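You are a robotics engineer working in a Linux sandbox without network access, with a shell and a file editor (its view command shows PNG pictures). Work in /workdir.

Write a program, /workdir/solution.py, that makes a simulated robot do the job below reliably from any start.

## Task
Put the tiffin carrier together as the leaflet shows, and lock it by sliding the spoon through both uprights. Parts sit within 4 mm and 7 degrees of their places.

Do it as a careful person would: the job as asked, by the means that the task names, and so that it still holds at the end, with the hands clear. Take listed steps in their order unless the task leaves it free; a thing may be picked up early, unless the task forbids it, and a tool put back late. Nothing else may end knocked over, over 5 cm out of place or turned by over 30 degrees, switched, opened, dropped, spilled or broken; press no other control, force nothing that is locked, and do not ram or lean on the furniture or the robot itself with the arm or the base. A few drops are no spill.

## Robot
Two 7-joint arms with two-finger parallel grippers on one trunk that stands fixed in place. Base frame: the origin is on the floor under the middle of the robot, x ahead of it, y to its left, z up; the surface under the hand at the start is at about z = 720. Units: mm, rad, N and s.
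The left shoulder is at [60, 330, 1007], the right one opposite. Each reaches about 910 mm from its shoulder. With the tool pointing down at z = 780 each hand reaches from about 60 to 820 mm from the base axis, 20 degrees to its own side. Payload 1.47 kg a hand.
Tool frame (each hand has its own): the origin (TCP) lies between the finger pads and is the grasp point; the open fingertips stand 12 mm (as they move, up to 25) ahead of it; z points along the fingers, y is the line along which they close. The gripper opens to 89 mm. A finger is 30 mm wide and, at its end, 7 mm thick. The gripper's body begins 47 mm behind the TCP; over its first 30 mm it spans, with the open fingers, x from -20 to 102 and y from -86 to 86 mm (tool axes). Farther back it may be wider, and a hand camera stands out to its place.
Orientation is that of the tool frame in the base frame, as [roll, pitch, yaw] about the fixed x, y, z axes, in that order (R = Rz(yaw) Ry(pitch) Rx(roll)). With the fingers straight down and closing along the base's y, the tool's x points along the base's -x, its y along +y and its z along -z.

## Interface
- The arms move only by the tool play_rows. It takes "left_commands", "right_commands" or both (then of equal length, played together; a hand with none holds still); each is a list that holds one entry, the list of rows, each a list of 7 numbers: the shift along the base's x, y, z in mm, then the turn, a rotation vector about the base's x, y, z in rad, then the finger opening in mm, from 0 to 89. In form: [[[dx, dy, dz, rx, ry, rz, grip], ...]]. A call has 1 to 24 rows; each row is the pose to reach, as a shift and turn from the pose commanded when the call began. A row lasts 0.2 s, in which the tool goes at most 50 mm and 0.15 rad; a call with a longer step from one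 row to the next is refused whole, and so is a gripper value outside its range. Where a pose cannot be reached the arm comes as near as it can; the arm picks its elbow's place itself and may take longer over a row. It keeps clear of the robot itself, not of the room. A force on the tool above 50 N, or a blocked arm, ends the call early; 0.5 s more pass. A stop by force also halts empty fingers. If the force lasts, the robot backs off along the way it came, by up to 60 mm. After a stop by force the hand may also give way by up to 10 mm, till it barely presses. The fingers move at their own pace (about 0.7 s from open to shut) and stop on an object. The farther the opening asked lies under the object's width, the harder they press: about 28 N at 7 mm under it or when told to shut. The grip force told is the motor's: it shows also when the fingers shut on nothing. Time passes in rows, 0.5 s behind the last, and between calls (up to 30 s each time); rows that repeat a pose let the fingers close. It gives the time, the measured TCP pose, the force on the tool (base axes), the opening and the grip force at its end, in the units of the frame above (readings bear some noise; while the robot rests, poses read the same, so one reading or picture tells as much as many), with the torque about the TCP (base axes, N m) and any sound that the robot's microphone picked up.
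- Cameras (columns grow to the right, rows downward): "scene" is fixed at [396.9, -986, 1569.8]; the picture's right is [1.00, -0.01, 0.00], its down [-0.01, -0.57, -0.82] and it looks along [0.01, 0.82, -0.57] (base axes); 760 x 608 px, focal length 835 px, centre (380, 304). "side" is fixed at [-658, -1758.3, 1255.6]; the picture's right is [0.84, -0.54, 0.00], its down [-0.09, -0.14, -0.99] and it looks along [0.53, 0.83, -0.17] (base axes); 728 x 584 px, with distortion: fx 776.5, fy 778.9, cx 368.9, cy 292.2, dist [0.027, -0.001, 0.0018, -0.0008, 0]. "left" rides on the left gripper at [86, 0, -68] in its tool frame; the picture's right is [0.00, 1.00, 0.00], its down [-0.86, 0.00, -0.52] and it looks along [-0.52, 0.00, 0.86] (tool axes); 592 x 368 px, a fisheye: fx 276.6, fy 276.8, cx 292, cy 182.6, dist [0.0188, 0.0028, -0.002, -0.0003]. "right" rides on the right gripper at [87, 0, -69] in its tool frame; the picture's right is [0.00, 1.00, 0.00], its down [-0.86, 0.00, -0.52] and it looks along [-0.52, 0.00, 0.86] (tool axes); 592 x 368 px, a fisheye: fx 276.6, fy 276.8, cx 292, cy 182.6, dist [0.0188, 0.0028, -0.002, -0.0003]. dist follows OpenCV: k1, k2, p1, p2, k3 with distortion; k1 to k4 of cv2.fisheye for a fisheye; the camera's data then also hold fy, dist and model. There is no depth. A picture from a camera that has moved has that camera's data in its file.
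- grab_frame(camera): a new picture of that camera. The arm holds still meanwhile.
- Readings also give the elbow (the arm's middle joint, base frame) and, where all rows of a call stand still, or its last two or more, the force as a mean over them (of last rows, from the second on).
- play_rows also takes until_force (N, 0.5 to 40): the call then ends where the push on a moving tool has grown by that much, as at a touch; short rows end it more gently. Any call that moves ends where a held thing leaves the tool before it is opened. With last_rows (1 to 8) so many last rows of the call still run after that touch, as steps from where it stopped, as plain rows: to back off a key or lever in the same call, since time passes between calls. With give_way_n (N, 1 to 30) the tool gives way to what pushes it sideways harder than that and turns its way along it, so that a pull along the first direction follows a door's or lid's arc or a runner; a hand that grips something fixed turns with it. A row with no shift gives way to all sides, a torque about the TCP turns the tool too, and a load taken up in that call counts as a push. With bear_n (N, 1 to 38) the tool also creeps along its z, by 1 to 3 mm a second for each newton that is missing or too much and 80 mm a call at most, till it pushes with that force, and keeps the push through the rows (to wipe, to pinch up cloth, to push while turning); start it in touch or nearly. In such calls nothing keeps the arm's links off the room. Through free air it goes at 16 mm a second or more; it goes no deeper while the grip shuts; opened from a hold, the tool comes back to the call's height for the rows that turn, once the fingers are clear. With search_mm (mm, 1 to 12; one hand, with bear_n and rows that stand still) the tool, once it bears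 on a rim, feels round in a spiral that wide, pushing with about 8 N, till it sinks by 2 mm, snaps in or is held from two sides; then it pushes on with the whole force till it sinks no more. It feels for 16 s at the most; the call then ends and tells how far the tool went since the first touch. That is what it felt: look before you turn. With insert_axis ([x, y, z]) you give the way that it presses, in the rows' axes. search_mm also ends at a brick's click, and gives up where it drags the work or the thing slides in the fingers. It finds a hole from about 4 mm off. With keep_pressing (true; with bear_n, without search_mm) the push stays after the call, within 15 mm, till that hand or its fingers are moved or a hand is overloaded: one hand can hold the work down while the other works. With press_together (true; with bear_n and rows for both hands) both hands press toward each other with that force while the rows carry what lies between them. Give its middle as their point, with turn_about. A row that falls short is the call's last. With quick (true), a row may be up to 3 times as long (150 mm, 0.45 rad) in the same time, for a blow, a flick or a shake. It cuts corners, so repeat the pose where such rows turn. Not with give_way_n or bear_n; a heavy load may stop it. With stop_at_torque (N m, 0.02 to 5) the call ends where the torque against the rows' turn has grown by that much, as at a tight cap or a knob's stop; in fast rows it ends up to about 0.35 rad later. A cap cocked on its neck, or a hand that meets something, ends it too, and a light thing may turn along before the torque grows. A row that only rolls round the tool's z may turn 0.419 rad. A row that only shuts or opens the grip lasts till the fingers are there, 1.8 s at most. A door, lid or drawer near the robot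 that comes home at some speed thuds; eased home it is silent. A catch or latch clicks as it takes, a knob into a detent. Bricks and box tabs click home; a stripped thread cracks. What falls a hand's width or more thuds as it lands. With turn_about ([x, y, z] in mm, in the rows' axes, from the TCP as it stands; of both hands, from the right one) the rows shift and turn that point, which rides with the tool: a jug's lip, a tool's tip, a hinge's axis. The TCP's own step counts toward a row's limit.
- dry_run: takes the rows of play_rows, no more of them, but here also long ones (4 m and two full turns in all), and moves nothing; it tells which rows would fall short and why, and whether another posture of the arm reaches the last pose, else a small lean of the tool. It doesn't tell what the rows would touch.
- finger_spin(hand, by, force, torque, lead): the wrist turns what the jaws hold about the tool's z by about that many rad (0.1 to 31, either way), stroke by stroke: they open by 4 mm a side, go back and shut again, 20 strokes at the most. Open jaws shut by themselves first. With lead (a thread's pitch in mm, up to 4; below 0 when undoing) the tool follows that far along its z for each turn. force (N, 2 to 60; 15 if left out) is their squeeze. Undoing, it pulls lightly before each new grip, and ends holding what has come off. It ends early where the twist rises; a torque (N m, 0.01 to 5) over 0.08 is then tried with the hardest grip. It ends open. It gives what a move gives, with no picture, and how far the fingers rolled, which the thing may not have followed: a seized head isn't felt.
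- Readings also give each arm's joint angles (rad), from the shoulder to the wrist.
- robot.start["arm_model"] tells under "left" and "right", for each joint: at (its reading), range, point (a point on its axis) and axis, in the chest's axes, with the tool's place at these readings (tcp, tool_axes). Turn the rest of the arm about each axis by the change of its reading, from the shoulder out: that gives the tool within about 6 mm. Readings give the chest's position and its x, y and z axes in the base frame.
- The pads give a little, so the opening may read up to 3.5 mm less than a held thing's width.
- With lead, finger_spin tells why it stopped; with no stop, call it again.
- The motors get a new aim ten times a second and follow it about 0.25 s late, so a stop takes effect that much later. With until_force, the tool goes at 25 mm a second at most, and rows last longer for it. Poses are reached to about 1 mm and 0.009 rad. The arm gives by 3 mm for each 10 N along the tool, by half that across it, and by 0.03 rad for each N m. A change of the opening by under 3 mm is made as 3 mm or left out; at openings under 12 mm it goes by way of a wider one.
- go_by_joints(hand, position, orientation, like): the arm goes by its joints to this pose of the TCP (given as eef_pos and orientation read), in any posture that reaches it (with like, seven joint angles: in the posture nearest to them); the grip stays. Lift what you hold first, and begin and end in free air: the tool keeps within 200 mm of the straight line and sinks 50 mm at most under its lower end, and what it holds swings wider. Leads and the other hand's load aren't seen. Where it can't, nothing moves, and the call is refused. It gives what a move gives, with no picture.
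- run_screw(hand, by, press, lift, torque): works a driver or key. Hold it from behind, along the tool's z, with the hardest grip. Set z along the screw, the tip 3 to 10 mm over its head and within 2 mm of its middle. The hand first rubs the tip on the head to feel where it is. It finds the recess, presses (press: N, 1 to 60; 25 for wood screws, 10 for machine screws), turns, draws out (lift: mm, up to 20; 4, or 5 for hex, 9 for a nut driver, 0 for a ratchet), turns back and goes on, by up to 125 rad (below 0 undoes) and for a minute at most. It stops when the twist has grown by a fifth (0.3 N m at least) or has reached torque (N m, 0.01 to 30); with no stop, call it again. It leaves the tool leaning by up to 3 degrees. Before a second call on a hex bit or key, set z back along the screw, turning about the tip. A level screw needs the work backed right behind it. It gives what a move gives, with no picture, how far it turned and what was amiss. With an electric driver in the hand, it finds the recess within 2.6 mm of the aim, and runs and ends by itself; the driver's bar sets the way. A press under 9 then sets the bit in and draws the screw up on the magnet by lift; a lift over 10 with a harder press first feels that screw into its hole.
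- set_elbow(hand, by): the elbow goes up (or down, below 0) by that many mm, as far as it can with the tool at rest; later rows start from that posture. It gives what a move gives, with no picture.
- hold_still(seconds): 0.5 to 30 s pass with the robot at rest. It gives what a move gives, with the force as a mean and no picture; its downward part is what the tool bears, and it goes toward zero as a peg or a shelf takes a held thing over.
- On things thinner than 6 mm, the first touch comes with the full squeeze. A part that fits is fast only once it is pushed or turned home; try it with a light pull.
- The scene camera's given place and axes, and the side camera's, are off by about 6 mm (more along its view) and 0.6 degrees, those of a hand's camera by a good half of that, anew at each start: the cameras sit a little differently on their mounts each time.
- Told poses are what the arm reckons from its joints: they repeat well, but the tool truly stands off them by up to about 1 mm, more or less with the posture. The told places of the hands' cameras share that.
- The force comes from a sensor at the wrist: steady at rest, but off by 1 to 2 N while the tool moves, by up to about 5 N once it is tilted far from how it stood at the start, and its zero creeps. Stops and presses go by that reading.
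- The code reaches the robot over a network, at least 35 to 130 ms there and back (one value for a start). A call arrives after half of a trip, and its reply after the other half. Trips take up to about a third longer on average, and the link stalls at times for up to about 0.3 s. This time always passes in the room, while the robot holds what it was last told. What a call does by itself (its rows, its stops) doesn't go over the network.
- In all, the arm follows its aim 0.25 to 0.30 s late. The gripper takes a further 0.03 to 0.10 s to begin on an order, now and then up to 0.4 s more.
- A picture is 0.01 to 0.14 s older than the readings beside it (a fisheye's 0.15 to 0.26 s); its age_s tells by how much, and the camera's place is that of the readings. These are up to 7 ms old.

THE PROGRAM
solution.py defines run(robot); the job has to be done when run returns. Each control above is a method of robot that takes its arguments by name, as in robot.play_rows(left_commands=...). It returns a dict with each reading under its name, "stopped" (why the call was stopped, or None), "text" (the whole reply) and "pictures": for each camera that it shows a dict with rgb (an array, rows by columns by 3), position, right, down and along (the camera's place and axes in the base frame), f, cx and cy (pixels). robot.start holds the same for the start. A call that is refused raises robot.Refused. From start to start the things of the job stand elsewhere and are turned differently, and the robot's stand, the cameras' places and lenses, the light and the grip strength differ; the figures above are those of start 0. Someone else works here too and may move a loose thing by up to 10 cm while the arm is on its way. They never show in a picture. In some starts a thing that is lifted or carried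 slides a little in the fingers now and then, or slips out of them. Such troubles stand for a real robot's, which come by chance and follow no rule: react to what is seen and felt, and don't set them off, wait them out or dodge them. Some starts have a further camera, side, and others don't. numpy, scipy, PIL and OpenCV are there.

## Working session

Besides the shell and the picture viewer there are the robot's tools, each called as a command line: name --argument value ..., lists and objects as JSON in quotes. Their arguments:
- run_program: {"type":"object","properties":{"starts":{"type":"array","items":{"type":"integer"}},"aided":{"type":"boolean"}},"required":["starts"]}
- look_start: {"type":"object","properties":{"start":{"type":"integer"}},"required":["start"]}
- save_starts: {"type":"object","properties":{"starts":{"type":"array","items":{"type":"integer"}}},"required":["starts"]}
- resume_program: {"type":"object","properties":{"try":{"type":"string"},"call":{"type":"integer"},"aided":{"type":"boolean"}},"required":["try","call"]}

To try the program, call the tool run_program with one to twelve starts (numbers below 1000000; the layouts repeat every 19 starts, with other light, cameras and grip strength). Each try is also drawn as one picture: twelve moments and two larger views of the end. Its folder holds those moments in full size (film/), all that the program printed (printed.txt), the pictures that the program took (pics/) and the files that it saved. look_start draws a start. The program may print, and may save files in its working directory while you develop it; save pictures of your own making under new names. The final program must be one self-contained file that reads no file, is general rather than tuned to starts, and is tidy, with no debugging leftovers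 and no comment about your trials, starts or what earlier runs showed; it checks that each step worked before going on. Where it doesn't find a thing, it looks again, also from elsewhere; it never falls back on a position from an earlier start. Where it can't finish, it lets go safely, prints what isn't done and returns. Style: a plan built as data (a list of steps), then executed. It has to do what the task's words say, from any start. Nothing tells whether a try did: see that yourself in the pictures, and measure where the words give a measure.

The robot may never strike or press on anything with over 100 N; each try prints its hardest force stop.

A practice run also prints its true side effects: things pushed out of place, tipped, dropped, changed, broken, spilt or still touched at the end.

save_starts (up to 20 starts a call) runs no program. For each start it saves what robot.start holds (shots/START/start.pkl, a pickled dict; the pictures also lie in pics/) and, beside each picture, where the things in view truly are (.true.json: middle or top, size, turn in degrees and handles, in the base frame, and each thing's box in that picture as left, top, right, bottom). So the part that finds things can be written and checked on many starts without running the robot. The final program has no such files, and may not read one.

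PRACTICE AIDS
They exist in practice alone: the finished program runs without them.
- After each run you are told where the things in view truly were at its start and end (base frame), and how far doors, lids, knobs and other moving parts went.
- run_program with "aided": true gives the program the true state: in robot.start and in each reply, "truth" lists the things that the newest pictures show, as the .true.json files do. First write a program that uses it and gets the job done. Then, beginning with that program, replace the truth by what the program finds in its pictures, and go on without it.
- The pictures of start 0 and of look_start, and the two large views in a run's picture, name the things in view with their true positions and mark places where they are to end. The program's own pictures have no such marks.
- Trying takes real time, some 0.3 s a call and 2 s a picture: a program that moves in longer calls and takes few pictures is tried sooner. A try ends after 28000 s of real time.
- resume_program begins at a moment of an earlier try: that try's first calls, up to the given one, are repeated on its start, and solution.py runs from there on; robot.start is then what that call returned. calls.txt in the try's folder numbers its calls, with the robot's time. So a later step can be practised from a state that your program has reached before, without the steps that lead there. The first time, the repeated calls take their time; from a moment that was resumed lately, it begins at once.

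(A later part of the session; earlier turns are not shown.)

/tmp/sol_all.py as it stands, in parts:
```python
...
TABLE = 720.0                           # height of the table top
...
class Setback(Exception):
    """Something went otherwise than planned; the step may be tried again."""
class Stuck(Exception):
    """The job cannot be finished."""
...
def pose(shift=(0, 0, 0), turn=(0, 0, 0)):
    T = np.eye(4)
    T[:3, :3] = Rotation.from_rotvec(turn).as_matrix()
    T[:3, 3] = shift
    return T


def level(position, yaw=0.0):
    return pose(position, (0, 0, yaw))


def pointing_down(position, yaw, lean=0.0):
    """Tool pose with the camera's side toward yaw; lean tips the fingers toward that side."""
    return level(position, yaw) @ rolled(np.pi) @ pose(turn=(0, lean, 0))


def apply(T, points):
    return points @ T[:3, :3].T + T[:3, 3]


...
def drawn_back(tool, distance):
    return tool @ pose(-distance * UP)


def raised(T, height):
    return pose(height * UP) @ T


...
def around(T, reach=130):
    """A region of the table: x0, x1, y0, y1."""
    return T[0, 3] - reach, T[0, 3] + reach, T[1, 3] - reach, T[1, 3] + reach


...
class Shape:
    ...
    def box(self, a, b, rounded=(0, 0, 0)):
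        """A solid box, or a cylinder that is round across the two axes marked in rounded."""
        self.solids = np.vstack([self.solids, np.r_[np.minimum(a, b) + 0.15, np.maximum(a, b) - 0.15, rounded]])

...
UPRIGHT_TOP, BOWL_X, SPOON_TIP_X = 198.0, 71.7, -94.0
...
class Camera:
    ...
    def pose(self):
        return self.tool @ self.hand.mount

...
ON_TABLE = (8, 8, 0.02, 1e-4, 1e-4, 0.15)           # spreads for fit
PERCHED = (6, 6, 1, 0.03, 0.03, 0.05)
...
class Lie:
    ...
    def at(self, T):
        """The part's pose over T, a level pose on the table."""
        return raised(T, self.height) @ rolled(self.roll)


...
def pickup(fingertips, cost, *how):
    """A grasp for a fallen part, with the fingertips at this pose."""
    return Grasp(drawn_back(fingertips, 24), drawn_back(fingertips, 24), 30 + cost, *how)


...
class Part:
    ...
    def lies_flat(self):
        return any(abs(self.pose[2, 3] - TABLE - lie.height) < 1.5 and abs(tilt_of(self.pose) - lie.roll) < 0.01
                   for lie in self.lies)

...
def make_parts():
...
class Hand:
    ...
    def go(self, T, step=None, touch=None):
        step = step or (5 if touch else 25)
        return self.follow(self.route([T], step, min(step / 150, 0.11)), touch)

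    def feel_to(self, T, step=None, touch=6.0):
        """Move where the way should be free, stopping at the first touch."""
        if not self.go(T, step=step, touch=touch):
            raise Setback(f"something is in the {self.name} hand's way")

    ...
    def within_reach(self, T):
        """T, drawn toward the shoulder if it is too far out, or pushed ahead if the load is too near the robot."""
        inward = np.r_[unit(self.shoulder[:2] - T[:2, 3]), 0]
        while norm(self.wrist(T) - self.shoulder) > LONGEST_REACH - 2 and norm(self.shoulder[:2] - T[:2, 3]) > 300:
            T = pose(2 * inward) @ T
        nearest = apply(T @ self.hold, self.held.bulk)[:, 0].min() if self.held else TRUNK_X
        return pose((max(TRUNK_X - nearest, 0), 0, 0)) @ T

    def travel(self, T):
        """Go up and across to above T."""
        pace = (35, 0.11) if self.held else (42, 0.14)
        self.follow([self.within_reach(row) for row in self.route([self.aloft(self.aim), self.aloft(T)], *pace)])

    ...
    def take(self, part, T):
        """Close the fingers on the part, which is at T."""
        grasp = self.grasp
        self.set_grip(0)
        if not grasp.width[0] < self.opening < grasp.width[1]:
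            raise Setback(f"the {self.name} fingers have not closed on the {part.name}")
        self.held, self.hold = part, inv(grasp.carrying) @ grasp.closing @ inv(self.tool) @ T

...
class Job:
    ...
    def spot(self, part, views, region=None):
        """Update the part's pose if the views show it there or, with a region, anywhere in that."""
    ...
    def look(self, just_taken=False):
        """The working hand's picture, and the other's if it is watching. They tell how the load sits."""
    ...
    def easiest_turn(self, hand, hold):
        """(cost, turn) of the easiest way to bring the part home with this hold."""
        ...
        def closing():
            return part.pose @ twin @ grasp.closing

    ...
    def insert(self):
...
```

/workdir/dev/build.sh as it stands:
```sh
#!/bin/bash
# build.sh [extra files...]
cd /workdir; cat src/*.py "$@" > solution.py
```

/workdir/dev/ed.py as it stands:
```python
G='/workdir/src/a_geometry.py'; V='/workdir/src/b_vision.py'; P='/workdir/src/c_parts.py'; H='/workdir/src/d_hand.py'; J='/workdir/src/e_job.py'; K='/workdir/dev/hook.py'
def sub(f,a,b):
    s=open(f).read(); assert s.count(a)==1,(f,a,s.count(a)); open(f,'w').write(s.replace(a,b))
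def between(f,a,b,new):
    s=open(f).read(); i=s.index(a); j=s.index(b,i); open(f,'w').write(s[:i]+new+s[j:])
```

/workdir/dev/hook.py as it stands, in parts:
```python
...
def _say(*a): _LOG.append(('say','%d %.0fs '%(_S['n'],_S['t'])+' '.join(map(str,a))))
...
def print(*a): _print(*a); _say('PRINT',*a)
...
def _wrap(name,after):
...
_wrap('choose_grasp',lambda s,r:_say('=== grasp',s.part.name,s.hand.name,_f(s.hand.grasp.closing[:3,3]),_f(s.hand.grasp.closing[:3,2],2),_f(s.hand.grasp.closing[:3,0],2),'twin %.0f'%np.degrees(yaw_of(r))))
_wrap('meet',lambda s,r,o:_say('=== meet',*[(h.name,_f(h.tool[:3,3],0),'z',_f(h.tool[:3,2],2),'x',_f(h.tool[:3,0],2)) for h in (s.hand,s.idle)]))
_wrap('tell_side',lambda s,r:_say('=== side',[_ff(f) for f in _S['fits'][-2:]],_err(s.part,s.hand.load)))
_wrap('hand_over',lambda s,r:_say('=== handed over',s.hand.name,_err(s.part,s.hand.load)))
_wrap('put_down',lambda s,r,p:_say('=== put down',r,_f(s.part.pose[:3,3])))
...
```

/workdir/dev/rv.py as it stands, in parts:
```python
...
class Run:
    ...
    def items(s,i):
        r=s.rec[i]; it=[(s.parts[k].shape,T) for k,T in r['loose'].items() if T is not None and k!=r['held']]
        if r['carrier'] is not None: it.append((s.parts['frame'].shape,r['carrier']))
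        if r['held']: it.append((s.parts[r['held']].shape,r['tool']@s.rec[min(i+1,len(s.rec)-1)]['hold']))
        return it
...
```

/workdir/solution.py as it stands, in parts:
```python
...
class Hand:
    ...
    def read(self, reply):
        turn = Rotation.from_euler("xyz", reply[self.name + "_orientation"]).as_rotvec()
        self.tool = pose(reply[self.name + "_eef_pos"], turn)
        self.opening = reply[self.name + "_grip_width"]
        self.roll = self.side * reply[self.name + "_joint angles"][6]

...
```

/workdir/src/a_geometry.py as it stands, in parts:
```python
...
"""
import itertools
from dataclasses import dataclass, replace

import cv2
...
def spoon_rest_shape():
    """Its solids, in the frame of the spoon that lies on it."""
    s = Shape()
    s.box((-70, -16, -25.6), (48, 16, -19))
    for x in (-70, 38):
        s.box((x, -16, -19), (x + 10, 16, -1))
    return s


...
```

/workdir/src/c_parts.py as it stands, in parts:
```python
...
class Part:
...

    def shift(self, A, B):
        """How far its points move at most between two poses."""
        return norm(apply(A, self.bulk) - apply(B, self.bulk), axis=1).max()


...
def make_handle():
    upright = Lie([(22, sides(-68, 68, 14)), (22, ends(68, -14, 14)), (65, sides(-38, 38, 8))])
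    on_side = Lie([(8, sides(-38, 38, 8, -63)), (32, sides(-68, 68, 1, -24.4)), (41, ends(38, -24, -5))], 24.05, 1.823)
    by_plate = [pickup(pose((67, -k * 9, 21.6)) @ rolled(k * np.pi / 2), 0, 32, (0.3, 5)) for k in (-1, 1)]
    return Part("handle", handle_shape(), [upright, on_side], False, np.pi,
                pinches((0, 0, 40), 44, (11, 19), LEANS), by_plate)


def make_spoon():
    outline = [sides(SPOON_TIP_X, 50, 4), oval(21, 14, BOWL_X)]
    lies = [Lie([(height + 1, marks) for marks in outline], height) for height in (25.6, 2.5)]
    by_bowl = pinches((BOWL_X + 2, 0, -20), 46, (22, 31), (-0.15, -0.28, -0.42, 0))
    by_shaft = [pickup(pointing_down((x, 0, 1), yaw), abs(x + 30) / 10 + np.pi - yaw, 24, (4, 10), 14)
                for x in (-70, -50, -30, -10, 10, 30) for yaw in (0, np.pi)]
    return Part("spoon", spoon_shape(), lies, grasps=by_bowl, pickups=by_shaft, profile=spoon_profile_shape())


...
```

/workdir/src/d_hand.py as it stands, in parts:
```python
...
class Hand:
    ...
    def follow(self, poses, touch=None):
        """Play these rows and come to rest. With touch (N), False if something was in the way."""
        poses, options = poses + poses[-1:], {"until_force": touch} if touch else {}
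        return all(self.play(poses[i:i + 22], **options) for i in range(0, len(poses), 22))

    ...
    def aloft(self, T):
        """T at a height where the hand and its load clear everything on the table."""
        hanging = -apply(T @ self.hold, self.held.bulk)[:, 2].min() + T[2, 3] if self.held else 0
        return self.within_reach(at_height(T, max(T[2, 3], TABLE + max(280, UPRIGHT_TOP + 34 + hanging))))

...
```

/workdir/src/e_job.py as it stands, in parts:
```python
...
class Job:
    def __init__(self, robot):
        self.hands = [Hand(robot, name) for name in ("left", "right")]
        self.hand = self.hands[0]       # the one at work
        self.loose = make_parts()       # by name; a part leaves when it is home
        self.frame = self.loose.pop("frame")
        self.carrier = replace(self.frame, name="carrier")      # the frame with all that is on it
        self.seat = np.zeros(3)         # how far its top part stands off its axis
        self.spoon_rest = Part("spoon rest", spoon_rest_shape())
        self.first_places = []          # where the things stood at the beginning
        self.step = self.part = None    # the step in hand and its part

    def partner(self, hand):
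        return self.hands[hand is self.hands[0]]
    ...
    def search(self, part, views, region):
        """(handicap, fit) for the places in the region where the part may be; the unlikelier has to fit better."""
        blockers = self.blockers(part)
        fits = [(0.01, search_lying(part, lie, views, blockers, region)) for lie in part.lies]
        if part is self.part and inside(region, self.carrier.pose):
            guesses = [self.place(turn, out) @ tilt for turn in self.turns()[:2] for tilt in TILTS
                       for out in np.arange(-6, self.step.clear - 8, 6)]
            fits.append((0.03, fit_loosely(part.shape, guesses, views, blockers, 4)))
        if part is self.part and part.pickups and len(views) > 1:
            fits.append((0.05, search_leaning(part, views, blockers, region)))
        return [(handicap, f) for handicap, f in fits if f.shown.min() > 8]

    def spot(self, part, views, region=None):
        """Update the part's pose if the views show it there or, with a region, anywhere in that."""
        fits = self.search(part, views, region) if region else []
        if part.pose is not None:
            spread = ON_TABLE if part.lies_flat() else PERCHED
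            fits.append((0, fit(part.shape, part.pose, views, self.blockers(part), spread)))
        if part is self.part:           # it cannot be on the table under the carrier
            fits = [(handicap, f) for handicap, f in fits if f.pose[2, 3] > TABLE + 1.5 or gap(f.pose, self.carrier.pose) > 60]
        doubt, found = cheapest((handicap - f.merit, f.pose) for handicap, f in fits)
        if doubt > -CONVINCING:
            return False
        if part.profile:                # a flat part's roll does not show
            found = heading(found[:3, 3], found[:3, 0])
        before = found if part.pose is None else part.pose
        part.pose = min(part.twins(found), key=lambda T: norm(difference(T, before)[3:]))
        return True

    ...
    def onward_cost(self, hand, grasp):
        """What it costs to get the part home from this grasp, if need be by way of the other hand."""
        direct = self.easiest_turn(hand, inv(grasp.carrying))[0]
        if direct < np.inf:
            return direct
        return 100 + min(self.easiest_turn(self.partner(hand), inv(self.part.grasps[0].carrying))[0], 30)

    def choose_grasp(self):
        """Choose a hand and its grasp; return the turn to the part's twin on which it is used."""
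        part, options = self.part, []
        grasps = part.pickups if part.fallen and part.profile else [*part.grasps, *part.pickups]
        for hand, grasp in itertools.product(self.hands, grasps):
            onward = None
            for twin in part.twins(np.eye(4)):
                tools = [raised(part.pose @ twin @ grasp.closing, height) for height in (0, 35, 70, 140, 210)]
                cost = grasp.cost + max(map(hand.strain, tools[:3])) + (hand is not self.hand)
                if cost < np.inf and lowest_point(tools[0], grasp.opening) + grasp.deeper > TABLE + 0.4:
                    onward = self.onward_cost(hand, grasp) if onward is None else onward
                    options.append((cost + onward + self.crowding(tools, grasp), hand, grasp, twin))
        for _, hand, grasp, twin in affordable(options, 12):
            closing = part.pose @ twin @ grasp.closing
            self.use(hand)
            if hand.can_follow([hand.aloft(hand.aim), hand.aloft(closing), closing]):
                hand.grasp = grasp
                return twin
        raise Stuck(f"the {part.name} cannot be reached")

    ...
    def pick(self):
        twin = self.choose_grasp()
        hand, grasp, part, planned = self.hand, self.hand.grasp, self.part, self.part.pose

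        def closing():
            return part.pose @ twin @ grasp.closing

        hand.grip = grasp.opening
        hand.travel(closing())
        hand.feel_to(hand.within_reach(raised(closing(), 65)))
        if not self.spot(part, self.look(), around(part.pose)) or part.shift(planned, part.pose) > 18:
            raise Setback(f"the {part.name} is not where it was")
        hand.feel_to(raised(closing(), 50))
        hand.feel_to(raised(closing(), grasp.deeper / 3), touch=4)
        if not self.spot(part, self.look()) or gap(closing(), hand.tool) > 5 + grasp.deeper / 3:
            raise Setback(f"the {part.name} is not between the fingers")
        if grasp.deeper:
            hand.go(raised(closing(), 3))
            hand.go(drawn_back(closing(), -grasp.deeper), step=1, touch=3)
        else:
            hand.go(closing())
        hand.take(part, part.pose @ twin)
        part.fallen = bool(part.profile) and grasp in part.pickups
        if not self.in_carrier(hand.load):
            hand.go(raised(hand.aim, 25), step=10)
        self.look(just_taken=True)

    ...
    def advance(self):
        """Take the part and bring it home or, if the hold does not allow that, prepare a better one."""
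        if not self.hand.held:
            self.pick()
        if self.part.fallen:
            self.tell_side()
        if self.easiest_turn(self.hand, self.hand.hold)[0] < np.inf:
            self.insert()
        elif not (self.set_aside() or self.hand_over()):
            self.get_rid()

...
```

View /tmp/a.png

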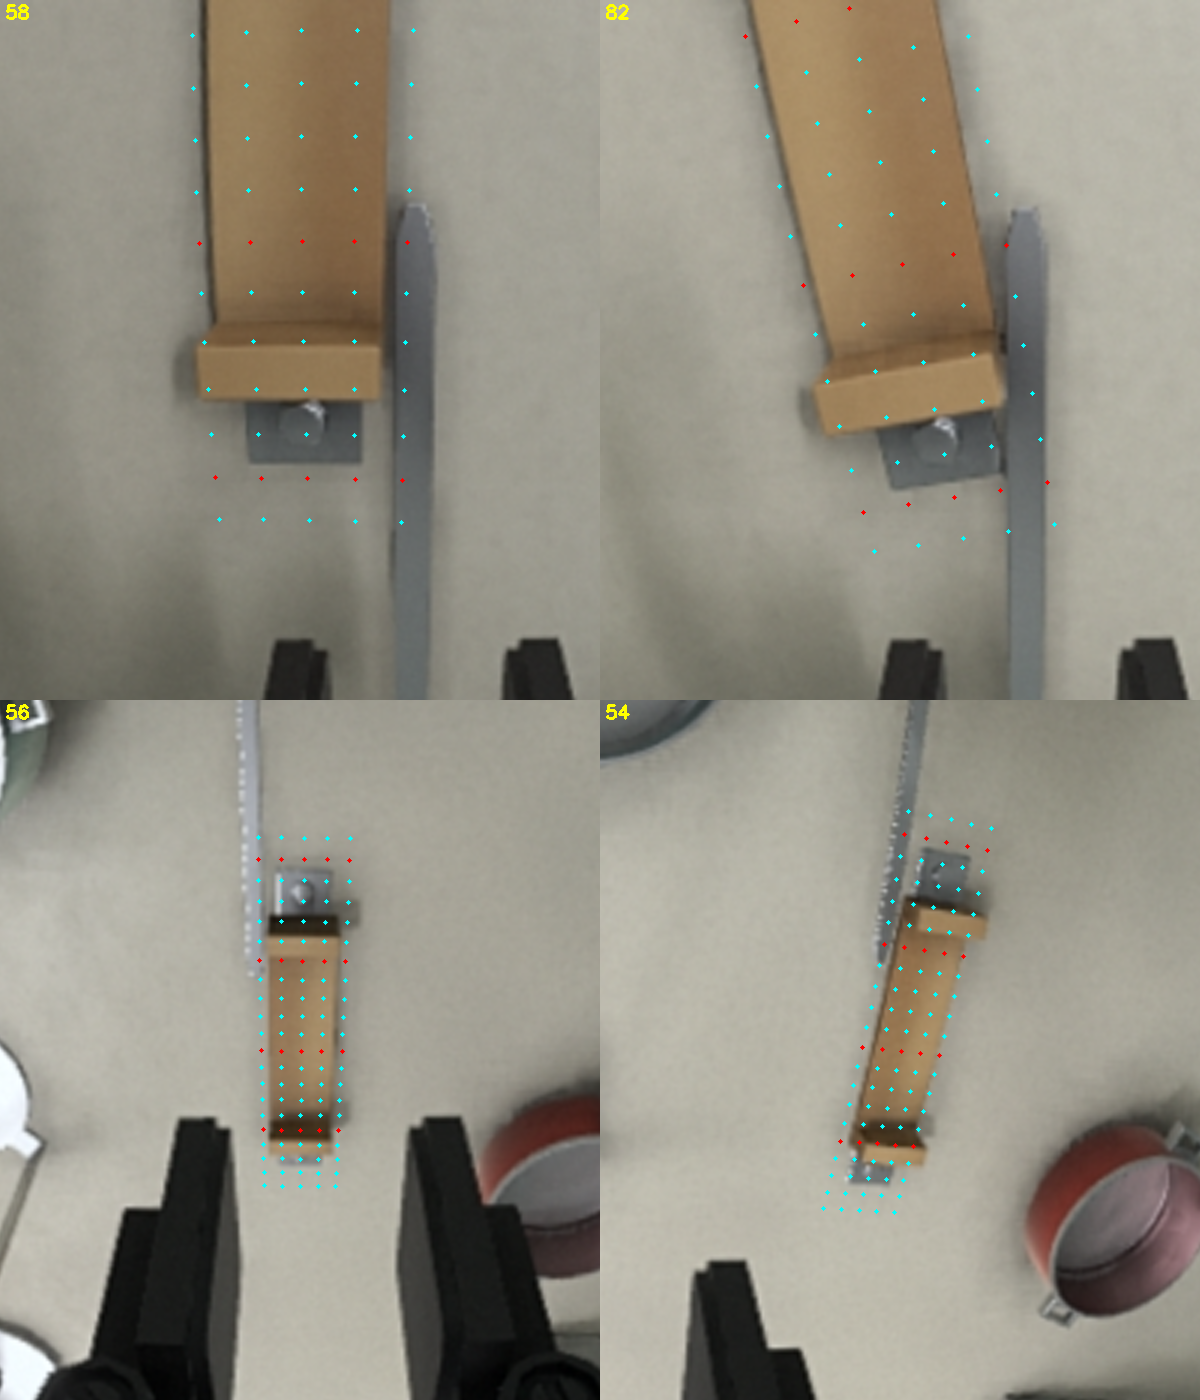

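```bash
cd /workdir; cp -r src /tmp/src_013; PYTHONPATH=dev:$PYTHONPATH python - <<'E'
from ed import *
sub(G,'''    s.box((-70, -16, -25.6), (48, 16, -19))
    for x in (-70, 38):
        s.box((x, -16, -19), (x + 10, 16, -1))''','''    s.box((-96, -16, -25.6), (50, 16, -19))
    s.box((50, -13, -25.6), (75, 13, -22))
    for x in (-72, 40):
        s.box((x, -16, -19), (x + 10, 16, -1))''')
sub(G,'import itertools\n','import itertools\nfrom collections import Counter\n')
sub(P,'pose((67, -k * 9, 21.6))','pose((70, -k * 9, 21.6))')
sub(P,'''pickup(pointing_down((x, 0, 1), yaw), abs(x + 30) / 10 + np.pi - yaw, 24, (4, 10), 14)
                for x in (-70, -50, -30, -10, 10, 30) for yaw in (0, np.pi)]''','''pickup(pointing_down((x, 0, 1), yaw), cost + np.pi - yaw, 24, (4, 10), 14)
                for x, cost in ((-70, 5), (-50, 2), (-30, 0), (-10, 9), (10, 10), (30, 11)) for yaw in (0, np.pi)]''')
sub(H,'poses, options = poses + poses[-1:], {','poses, options = poses + poses[-1:] * 3, {')
sub(H,'TABLE + max(280, UPRIGHT_TOP','TABLE + max(294, UPRIGHT_TOP')
sub(J,'''        return [(handicap, f) for handicap, f in fits if f.shown.min() > 8]''','''        return [(handicap, f) for handicap, f in fits if f.shown.min() > 8 and part.lowest(f.pose) > TABLE - part.leeway]''')
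sub(J,'spread = ON_TABLE if part.lies_flat() else PERCHED','spread = ON_TABLE if part.lies_flat() and not part.fallen else PERCHED')
sub(J,'''        direct = self.easiest_turn(hand, inv(grasp.carrying))[0]
        if direct < np.inf:''','''        direct = self.easiest_turn(hand, inv(grasp.carrying))[0] if grasp in self.part.grasps else np.inf
        if direct < np.inf:''')
sub(J,'''        if self.easiest_turn(self.hand, self.hand.hold)[0] < np.inf:
            self.insert()''','''        if self.hand.grasp in self.part.grasps and self.easiest_turn(self.hand, self.hand.hold)[0] < np.inf:
            self.insert()''')
sub(J,'''        self.step = self.part = None    # the step in hand and its part
''','''        self.step = self.part = None    # the step in hand and its part
        self.misses = Counter()         # by hand and grasp, how often it has failed on the part as that lies now
''')
sub(J,'''cost = grasp.cost + max(map(hand.strain, tools[:3])) + (hand is not self.hand)''','''cost = grasp.cost + 10 * self.misses[hand, grasp] + max(map(hand.strain, tools[:3])) + (hand is not self.hand)''')
sub(J,'''raise Stuck(f"the {part.name} cannot be reached")''','''raise Setback(f"the {part.name} cannot be reached")''')
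sub(J,'''        hand.grip = grasp.opening
        hand.travel(closing())
        hand.feel_to(hand.within_reach(raised(closing(), 65)))
        if not self.spot(part, self.look(), around(part.pose)) or part.shift(planned, part.pose) > 18:
            raise Setback(f"the {part.name} is not where it was")
''','''        self.misses[hand, grasp] += 1
        hand.grip = grasp.opening
        hand.travel(closing())
        hand.feel_to(hand.within_reach(raised(closing(), 65)))
        if not self.spot(part, self.look(), around(part.pose)):
            raise Setback(f"the {part.name} is not where it was")
        if part.shift(planned, part.pose) > 18:
            self.misses.clear()
            raise Setback(f"the {part.name} has moved")
''')
sub(J,'''            hand.go(drawn_back(closing(), -grasp.deeper), step=1, touch=3)
''','''            if not hand.go(drawn_back(closing(), -grasp.deeper), step=1, touch=3):
                hand.go(drawn_back(hand.aim, -1))
''')
sub(J,'''        hand.take(part, part.pose @ twin)
''','''        hand.take(part, part.pose @ twin)
        self.misses.clear()
''')
sub(J,'TABLE - part.leeway]','TABLE - (6 if part.profile else 2.5)]')
sub(P,'''    def shift(self, A, B):''','''    def lowest(self, T):
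        return apply(T, self.bulk)[:, 2].min()

    def shift(self, A, B):''')
sub(H,'''hanging = -apply(T @ self.hold, self.held.bulk)[:, 2].min() + T[2, 3] if self.held else 0''','''hanging = T[2, 3] - self.held.lowest(T @ self.hold) if self.held else 0''')
sub(K,'''_wrap('meet',lambda s,r,o:_say('=== meet',''','''_wrap('meet',lambda s,r,o:_say('=== meet',r is not None,''')
sub(K,'''_say('=== handed over',s.hand.name''','''_say('=== handed over',r,s.hand.name''')
E
python - <<'E'
import sys; sys.path.insert(0,'/workdir/dev')
from off import *
for n,p in make_parts().items():
    print(n,[round(p.lowest(l.at(level((0,0,0)))),1) for l in p.lies])
E
```

```text
frame [np.float64(0.1)]
deep tin [np.float64(6.8)]
medium tin [np.float64(6.9)]
shallow tin [np.float64(6.9)]
lid [np.float64(7.2)]
handle [np.float64(0.1), np.float64(0.2)]
spoon [np.float64(21.8), np.float64(-1.4)]
```

```bash
cd /workdir; dev/build.sh dev/hook.py; python -c "import ast;ast.parse(open('solution.py').read())"
```

```text
(no output)
```

run_program --starts '[100,101,102,103,104,105,106,107,108,109,110,111]' --aided true

```text
start 100: the program ran to its end; ended at 606 s after 275 calls; force stops 0; side effects: none; picture: runs/014_start100/film.png
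truly, at the start (base frame, mm): tiffin frame middle [348.0, 124.0, 819.0], turned -128.0 degrees; deep tiffin tin middle [290.0, 327.0, 751.0], turned 85.0 degrees; medium tiffin tin middle [374.0, -263.0, 746.0], turned 125.0 degrees; shallow tiffin tin middle [442.0, 461.0, 741.0], turned -12.0 degrees; tiffin lid middle [289.0, -43.0, 733.0], turned -93.0 degrees; tiffin handle middle [535.0, -22.0, 756.0], turned -1.0 degrees; tiffin spoon middle [530.0, 251.0, 744.0], turned -90.0 degrees; leaflet middle [741.0, -127.0, 853.0], turned -91.0 degrees
truly, at the end (base frame, mm): tiffin frame middle [348.0, 124.0, 819.0], turned -129.0 degrees; deep tiffin tin middle [347.0, 125.0, 755.0], turned 51.0 degrees; medium tiffin tin middle [348.0, 124.0, 806.0], turned 51.0 degrees; shallow tiffin tin middle [349.0, 123.0, 847.0], turned 51.0 degrees; tiffin lid middle [349.0, 124.0, 875.0], turned 167.0 degrees; tiffin handle middle [348.0, 124.0, 907.0], turned 51.0 degrees; tiffin spoon middle [360.0, 137.0, 894.0], turned 51.0 degrees
The deep tin is in place.
The medium tin is in place.
The shallow tin is in place.
The lid is in place.
The handle is in place.
The spoon is in place.

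start 101: the program ran to its end; ended at 364 s after 201 calls; force stops 0; side effects: none; picture: runs/014_start101/film.png
truly, at the start (base frame, mm): tiffin frame middle [540.0, 225.0, 819.0], turned -43.0 degrees; deep tiffin tin middle [570.0, 419.0, 751.0], turned 15.0 degrees; medium tiffin tin middle [646.0, -301.0, 746.0], turned -47.0 degrees; shallow tiffin tin middle [878.0, 177.0, 741.0], turned -108.0 degrees; tiffin lid middle [506.0, -26.0, 733.0], turned 84.0 degrees; tiffin handle middle [664.0, 61.0, 756.0], turned -19.0 degrees; tiffin spoon middle [730.0, 251.0, 744.0], turned -90.0 degrees
truly, at the end (base frame, mm): tiffin frame middle [540.0, 225.0, 819.0], turned -43.0 degrees; deep tiffin tin middle [541.0, 224.0, 755.0], turned -43.0 degrees; medium tiffin tin middle [540.0, 224.0, 806.0], turned 137.0 degrees; shallow tiffin tin middle [959.0, 205.0, 741.0], turned -110.0 degrees; tiffin lid middle [506.0, -26.0, 733.0], turned 84.0 degrees; tiffin handle middle [664.0, 61.0, 756.0], turned -19.0 degrees; tiffin spoon middle [730.0, 251.0, 744.0], turned -90.0 degrees
The deep tin is in place.
The medium tin is in place.
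Setback: the shallow tin has moved.
Setback: the shallow tin cannot be reached.
Setback: the shallow tin cannot be reached.
Setback: the shallow tin cannot be reached.
Setback: the shallow tin cannot be reached.
Setback: the shallow tin cannot be reached.
Setback: the shallow tin cannot be reached.
Setback: the shallow tin cannot be reached.
Setback: the shallow tin cannot be reached.
Setback: the shallow tin cannot be reached.
Setback: the shallow tin cannot be reached.
Setback: the shallow tin cannot be reached.
Setback: the shallow tin cannot be reached.
Setback: the shallow tin cannot be reached.
Setback: the shallow tin cannot be reached.
Setback: the shallow tin cannot be reached.
Setback: the shallow tin cannot be reached.
Setback: the shallow tin cannot be reached.
Setback: the shallow tin cannot be reached.
Setback: the shallow tin cannot be reached.
Stopping: the shallow tin would not go home. Not done: shallow tin, lid, handle, spoon.

start 102: the program ran to its end; ended at 781 s after 349 calls; force stops 0; side effects: none; picture: runs/014_start102/film.png
truly, at the start (base frame, mm): tiffin frame middle [474.0, 149.0, 819.0], turned 80.0 degrees; deep tiffin tin middle [329.0, 430.0, 751.0], turned -73.0 degrees; medium tiffin tin middle [381.0, -248.0, 746.0], turned 130.0 degrees; shallow tiffin tin middle [557.0, 501.0, 741.0], turned -93.0 degrees; tiffin lid middle [345.0, -50.0, 733.0], turned -65.0 degrees; tiffin handle middle [572.0, -143.0, 756.0], turned -133.0 degrees; tiffin spoon middle [580.0, 301.0, 744.0], turned -90.0 degrees
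truly, at the end (base frame, mm): tiffin frame middle [475.0, 149.0, 819.0], turned 81.0 degrees; deep tiffin tin middle [475.0, 149.0, 755.0], turned -99.0 degrees; medium tiffin tin middle [475.0, 148.0, 806.0], turned -100.0 degrees; shallow tiffin tin middle [474.0, 148.0, 847.0], turned 81.0 degrees; tiffin lid middle [474.0, 147.0, 875.0], turned -15.0 degrees; tiffin handle middle [474.0, 149.0, 907.0], turned 81.0 degrees; tiffin spoon middle [478.0, 166.0, 894.0], turned 81.0 degrees
The deep tin is in place.
The medium tin is in place.
The shallow tin is in place.
The lid is in place.
Setback: the handle has left the fingers.
The handle is in place.
The spoon is in place.

start 103: the program ran to its end; ended at 820 s after 356 calls; force stops 0; side effects: none; picture: runs/014_start103/film.png
truly, at the start (base frame, mm): tiffin frame middle [282.0, 151.0, 819.0], turned -178.0 degrees; deep tiffin tin middle [274.0, 359.0, 751.0], turned 74.0 degrees; medium tiffin tin middle [333.0, -172.0, 746.0], turned 148.0 degrees; shallow tiffin tin middle [319.0, 579.0, 741.0], turned 124.0 degrees; tiffin lid middle [385.0, -5.0, 733.0], turned -95.0 degrees; tiffin handle middle [540.0, 103.0, 756.0], turned 97.0 degrees; tiffin spoon middle [530.0, 351.0, 744.0], turned -90.0 degrees
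truly, at the end (base frame, mm): tiffin frame middle [264.0, 141.0, 819.0], turned 177.0 degrees; deep tiffin tin middle [264.0, 141.0, 755.0], turned -3.0 degrees; medium tiffin tin middle [264.0, 139.0, 806.0], turned 177.0 degrees; shallow tiffin tin middle [265.0, 139.0, 847.0], turned -3.0 degrees; tiffin lid middle [264.0, 139.0, 875.0], turned -131.0 degrees; tiffin handle middle [262.0, 141.0, 907.0], turned -2.0 degrees; tiffin spoon middle [282.0, 141.0, 894.0], turned -3.0 degrees
The deep tin is in place.
The medium tin is in place.
The shallow tin is in place.
The lid is in place.
The handle is in place.
Setback: the carrier has moved.
Setback: the carrier has moved.
Setback: the carrier is not where it was.
The spoon is in place.

start 104: the program ran to its end; ended at 672 s after 308 calls; force stops 0; side effects: none; picture: runs/014_start104/film.png
truly, at the start (base frame, mm): tiffin frame middle [557.0, -148.0, 819.0], turned -90.0 degrees; deep tiffin tin middle [426.0, 137.0, 751.0], turned -147.0 degrees; medium tiffin tin middle [617.0, -327.0, 746.0], turned 62.0 degrees; shallow tiffin tin middle [616.0, 391.0, 741.0], turned -154.0 degrees; tiffin lid middle [413.0, -38.0, 733.0], turned -172.0 degrees; tiffin handle middle [586.0, -4.0, 756.0], turned 57.0 degrees; tiffin spoon middle [630.0, 201.0, 744.0], turned -90.0 degrees
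truly, at the end (base frame, mm): tiffin frame middle [557.0, -148.0, 819.0], turned -88.0 degrees; deep tiffin tin middle [558.0, -148.0, 755.0], turned -88.0 degrees; medium tiffin tin middle [559.0, -148.0, 806.0], turned -88.0 degrees; shallow tiffin tin middle [558.0, -148.0, 847.0], turned 91.0 degrees; tiffin lid middle [558.0, -148.0, 875.0], turned 129.0 degrees; tiffin handle middle [556.0, -148.0, 907.0], turned 92.0 degrees; tiffin spoon middle [557.0, -129.0, 894.0], turned 92.0 degrees
The deep tin is in place.
Setback: the medium tin has left the fingers.
The medium tin is in place.
The shallow tin is in place.
The lid is in place.
The handle is in place.
The spoon is in place.

start 105: the program ran to its end; ended at 737 s after 330 calls; force stops 0; side effects: none; picture: runs/014_start105/film.png
truly, at the start (base frame, mm): tiffin frame middle [427.0, 144.0, 819.0], turned -13.0 degrees; deep tiffin tin middle [397.0, 338.0, 751.0], turned -89.0 degrees; medium tiffin tin middle [423.0, -200.0, 746.0], turned -176.0 degrees; shallow tiffin tin middle [533.0, 365.0, 741.0], turned 101.0 degrees; tiffin lid middle [474.0, -50.0, 733.0], turned 178.0 degrees; tiffin handle middle [608.0, -56.0, 756.0], turned 66.0 degrees; tiffin spoon middle [630.0, 251.0, 744.0], turned -90.0 degrees
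truly, at the end (base frame, mm): tiffin frame middle [427.0, 144.0, 819.0], turned -13.0 degrees; deep tiffin tin middle [427.0, 144.0, 755.0], turned -13.0 degrees; medium tiffin tin middle [428.0, 143.0, 806.0], turned 167.0 degrees; shallow tiffin tin middle [429.0, 142.0, 847.0], turned -13.0 degrees; tiffin lid middle [427.0, 142.0, 875.0], turned 131.0 degrees; tiffin handle middle [428.0, 143.0, 907.0], turned -13.0 degrees; tiffin spoon middle [444.0, 140.0, 894.0], turned -13.0 degrees
The deep tin is in place.
Setback: the medium tin has left the fingers.
The medium tin is in place.
The shallow tin is in place.
The lid is in place.
The handle is in place.
The spoon is in place.

start 106: the program ran to its end; ended at 698 s after 314 calls; force stops 0; side effects: none; picture: runs/014_start106/film.png
truly, at the start (base frame, mm): tiffin frame middle [457.0, 68.0, 819.0], turned 52.0 degrees; deep tiffin tin middle [473.0, 238.0, 751.0], turned -16.0 degrees; medium tiffin tin middle [485.0, -312.0, 746.0], turned -69.0 degrees; shallow tiffin tin middle [462.0, 530.0, 741.0], turned 69.0 degrees; tiffin lid middle [447.0, -118.0, 733.0], turned -134.0 degrees; tiffin handle middle [626.0, 26.0, 756.0], turned 95.0 degrees; tiffin spoon middle [630.0, 251.0, 744.0], turned -90.0 degrees
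truly, at the end (base frame, mm): tiffin frame middle [457.0, 68.0, 819.0], turned 52.0 degrees; deep tiffin tin middle [456.0, 68.0, 755.0], turned 53.0 degrees; medium tiffin tin middle [457.0, 68.0, 806.0], turned -128.0 degrees; shallow tiffin tin middle [456.0, 68.0, 847.0], turned -128.0 degrees; tiffin lid middle [456.0, 67.0, 875.0], turned -113.0 degrees; tiffin handle middle [456.0, 68.0, 907.0], turned 53.0 degrees; tiffin spoon middle [468.0, 81.0, 894.0], turned 53.0 degrees
The deep tin is in place.
The medium tin is in place.
Setback: the shallow tin has moved.
Setback: the shallow tin has left the fingers.
The shallow tin is in place.
The lid is in place.
The handle is in place.
The spoon is in place.

start 107: the program ran to its end; ended at 647 s after 279 calls; force stops 0; side effects: none; picture: runs/014_start107/film.png
truly, at the start (base frame, mm): tiffin frame middle [404.0, 98.0, 819.0], turned 109.0 degrees; deep tiffin tin middle [393.0, 277.0, 751.0], turned 165.0 degrees; medium tiffin tin middle [435.0, -281.0, 746.0], turned -42.0 degrees; shallow tiffin tin middle [440.0, 533.0, 741.0], turned 52.0 degrees; tiffin lid middle [369.0, -66.0, 733.0], turned 123.0 degrees; tiffin handle middle [630.0, 57.0, 756.0], turned 139.0 degrees; tiffin spoon middle [580.0, 251.0, 744.0], turned -90.0 degrees; leaflet middle [715.0, -271.0, 853.0], turned -84.0 degrees
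truly, at the end (base frame, mm): tiffin frame middle [404.0, 98.0, 819.0], turned 109.0 degrees; deep tiffin tin middle [404.0, 98.0, 755.0], turned 109.0 degrees; medium tiffin tin middle [404.0, 98.0, 806.0], turned -71.0 degrees; shallow tiffin tin middle [404.0, 97.0, 847.0], turned -70.0 degrees; tiffin lid middle [403.0, 96.0, 875.0], turned -157.0 degrees; tiffin handle middle [403.0, 98.0, 907.0], turned 109.0 degrees; tiffin spoon middle [398.0, 117.0, 894.0], turned 109.0 degrees
The deep tin is in place.
The medium tin is in place.
The shallow tin is in place.
The lid is in place.
The handle is in place.
The spoon is in place.

start 108: the program ran to its end; ended at 699 s after 317 calls; force stops 0; side effects: none; picture: runs/014_start108/film.png
truly, at the start (base frame, mm): tiffin frame middle [492.0, 95.0, 819.0], turned 65.0 degrees; deep tiffin tin middle [393.0, 281.0, 751.0], turned -3.0 degrees; medium tiffin tin middle [330.0, -250.0, 746.0], turned -80.0 degrees; shallow tiffin tin middle [554.0, 495.0, 741.0], turned -67.0 degrees; tiffin lid middle [349.0, -88.0, 733.0], turned 112.0 degrees; tiffin handle middle [551.0, -69.0, 756.0], turned -116.0 degrees; tiffin spoon middle [580.0, 301.0, 744.0], turned -90.0 degrees; leaflet middle [806.0, -129.0, 853.0], turned -98.0 degrees
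truly, at the end (base frame, mm): tiffin frame middle [491.0, 96.0, 819.0], turned 66.0 degrees; deep tiffin tin middle [491.0, 97.0, 755.0], turned -114.0 degrees; medium tiffin tin middle [491.0, 97.0, 806.0], turned -114.0 degrees; shallow tiffin tin middle [491.0, 96.0, 847.0], turned 66.0 degrees; tiffin lid middle [492.0, 96.0, 875.0], turned -2.0 degrees; tiffin handle middle [491.0, 96.0, 907.0], turned -113.0 degrees; tiffin spoon middle [500.0, 112.0, 894.0], turned 66.0 degrees
Setback: the deep tin has moved.
The deep tin is in place.
The medium tin is in place.
Setback: the shallow tin has left the fingers.
The shallow tin is in place.
The lid is in place.
The handle is in place.
The spoon is in place.

start 109: the program ran to its end; ended at 632 s after 285 calls; force stops 0; side effects: none; picture: runs/014_start109/film.png
truly, at the start (base frame, mm): tiffin frame middle [372.0, 110.0, 819.0], turned 30.0 degrees; deep tiffin tin middle [324.0, 428.0, 751.0], turned -85.0 degrees; medium tiffin tin middle [481.0, -301.0, 746.0], turned 44.0 degrees; shallow tiffin tin middle [607.0, 425.0, 741.0], turned 179.0 degrees; tiffin lid middle [402.0, -74.0, 733.0], turned -61.0 degrees; tiffin handle middle [570.0, 75.0, 756.0], turned -11.0 degrees; tiffin spoon middle [580.0, 251.0, 744.0], turned -90.0 degrees; leaflet middle [805.0, -141.0, 853.0], turned -94.0 degrees
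truly, at the end (base frame, mm): tiffin frame middle [372.0, 110.0, 819.0], turned 30.0 degrees; deep tiffin tin middle [372.0, 110.0, 755.0], turned -150.0 degrees; medium tiffin tin middle [374.0, 110.0, 806.0], turned 30.0 degrees; shallow tiffin tin middle [374.0, 110.0, 847.0], turned -151.0 degrees; tiffin lid middle [374.0, 110.0, 875.0], turned -93.0 degrees; tiffin handle middle [372.0, 110.0, 907.0], turned 29.0 degrees; tiffin spoon middle [357.0, 101.0, 894.0], turned -150.0 degrees
The deep tin is in place.
Setback: the medium tin has moved.
The medium tin is in place.
The shallow tin is in place.
The lid is in place.
The handle is in place.
The spoon is in place.

start 110: the program ran to its end; ended at 601 s after 274 calls; force stops 0; side effects: none; picture: runs/014_start110/film.png
truly, at the start (base frame, mm): tiffin frame middle [304.0, 20.0, 819.0], turned 55.0 degrees; deep tiffin tin middle [310.0, 226.0, 751.0], turned -17.0 degrees; medium tiffin tin middle [536.0, -300.0, 746.0], turned 96.0 degrees; shallow tiffin tin middle [568.0, 404.0, 741.0], turned -49.0 degrees; tiffin lid middle [357.0, -195.0, 733.0], turned 8.0 degrees; tiffin handle middle [477.0, -42.0, 756.0], turned -99.0 degrees; tiffin spoon middle [530.0, 201.0, 744.0], turned -90.0 degrees; leaflet middle [741.0, -165.0, 853.0], turned -83.0 degrees
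truly, at the end (base frame, mm): tiffin frame middle [304.0, 20.0, 819.0], turned 54.0 degrees; deep tiffin tin middle [304.0, 21.0, 755.0], turned 53.0 degrees; medium tiffin tin middle [305.0, 21.0, 806.0], turned 54.0 degrees; shallow tiffin tin middle [306.0, 20.0, 847.0], turned -126.0 degrees; tiffin lid middle [305.0, 20.0, 875.0], turned 31.0 degrees; tiffin handle middle [304.0, 20.0, 907.0], turned -126.0 degrees; tiffin spoon middle [314.0, 35.0, 894.0], turned 54.0 degrees
The deep tin is in place.
The medium tin is in place.
The shallow tin is in place.
The lid is in place.
The handle is in place.
The spoon is in place.

start 111: the program ran to its end; ended at 1199 s after 472 calls; force stops 0; side effects: none; picture: runs/014_start111/film.png
truly, at the start (base frame, mm): tiffin frame middle [415.0, 8.0, 819.0], turned -46.0 degrees; deep tiffin tin middle [404.0, 191.0, 751.0], turned -106.0 degrees; medium tiffin tin middle [358.0, -387.0, 746.0], turned 174.0 degrees; shallow tiffin tin middle [386.0, 443.0, 741.0], turned 73.0 degrees; tiffin lid middle [349.0, -157.0, 733.0], turned 29.0 degrees; tiffin handle middle [504.0, -159.0, 756.0], turned 0.0 degrees; tiffin spoon middle [530.0, 201.0, 744.0], turned -90.0 degrees; leaflet middle [708.0, -286.0, 853.0], turned -85.0 degrees
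truly, at the end (base frame, mm): tiffin frame middle [415.0, 8.0, 819.0], turned -46.0 degrees; deep tiffin tin middle [415.0, 9.0, 755.0], turned -46.0 degrees; medium tiffin tin middle [415.0, 9.0, 806.0], turned -47.0 degrees; shallow tiffin tin middle [414.0, 9.0, 847.0], turned -47.0 degrees; tiffin lid middle [414.0, 7.0, 875.0], turned 100.0 degrees; tiffin handle middle [415.0, 9.0, 907.0], turned -46.0 degrees; tiffin spoon middle [427.0, -4.0, 894.0], turned -46.0 degrees
The deep tin is in place.
Setback: the medium tin has left the fingers.
The medium tin is in place.
The shallow tin is in place.
The lid is in place.
Setback: the handle has left the fingers.
Setback: something is in the right hand's way.
Setback: something is in the left hand's way.
Setback: something is in the right hand's way.
Setback: something is in the left hand's way.
Setback: something is in the right hand's way.
The handle is in place.
The spoon is in place.
```

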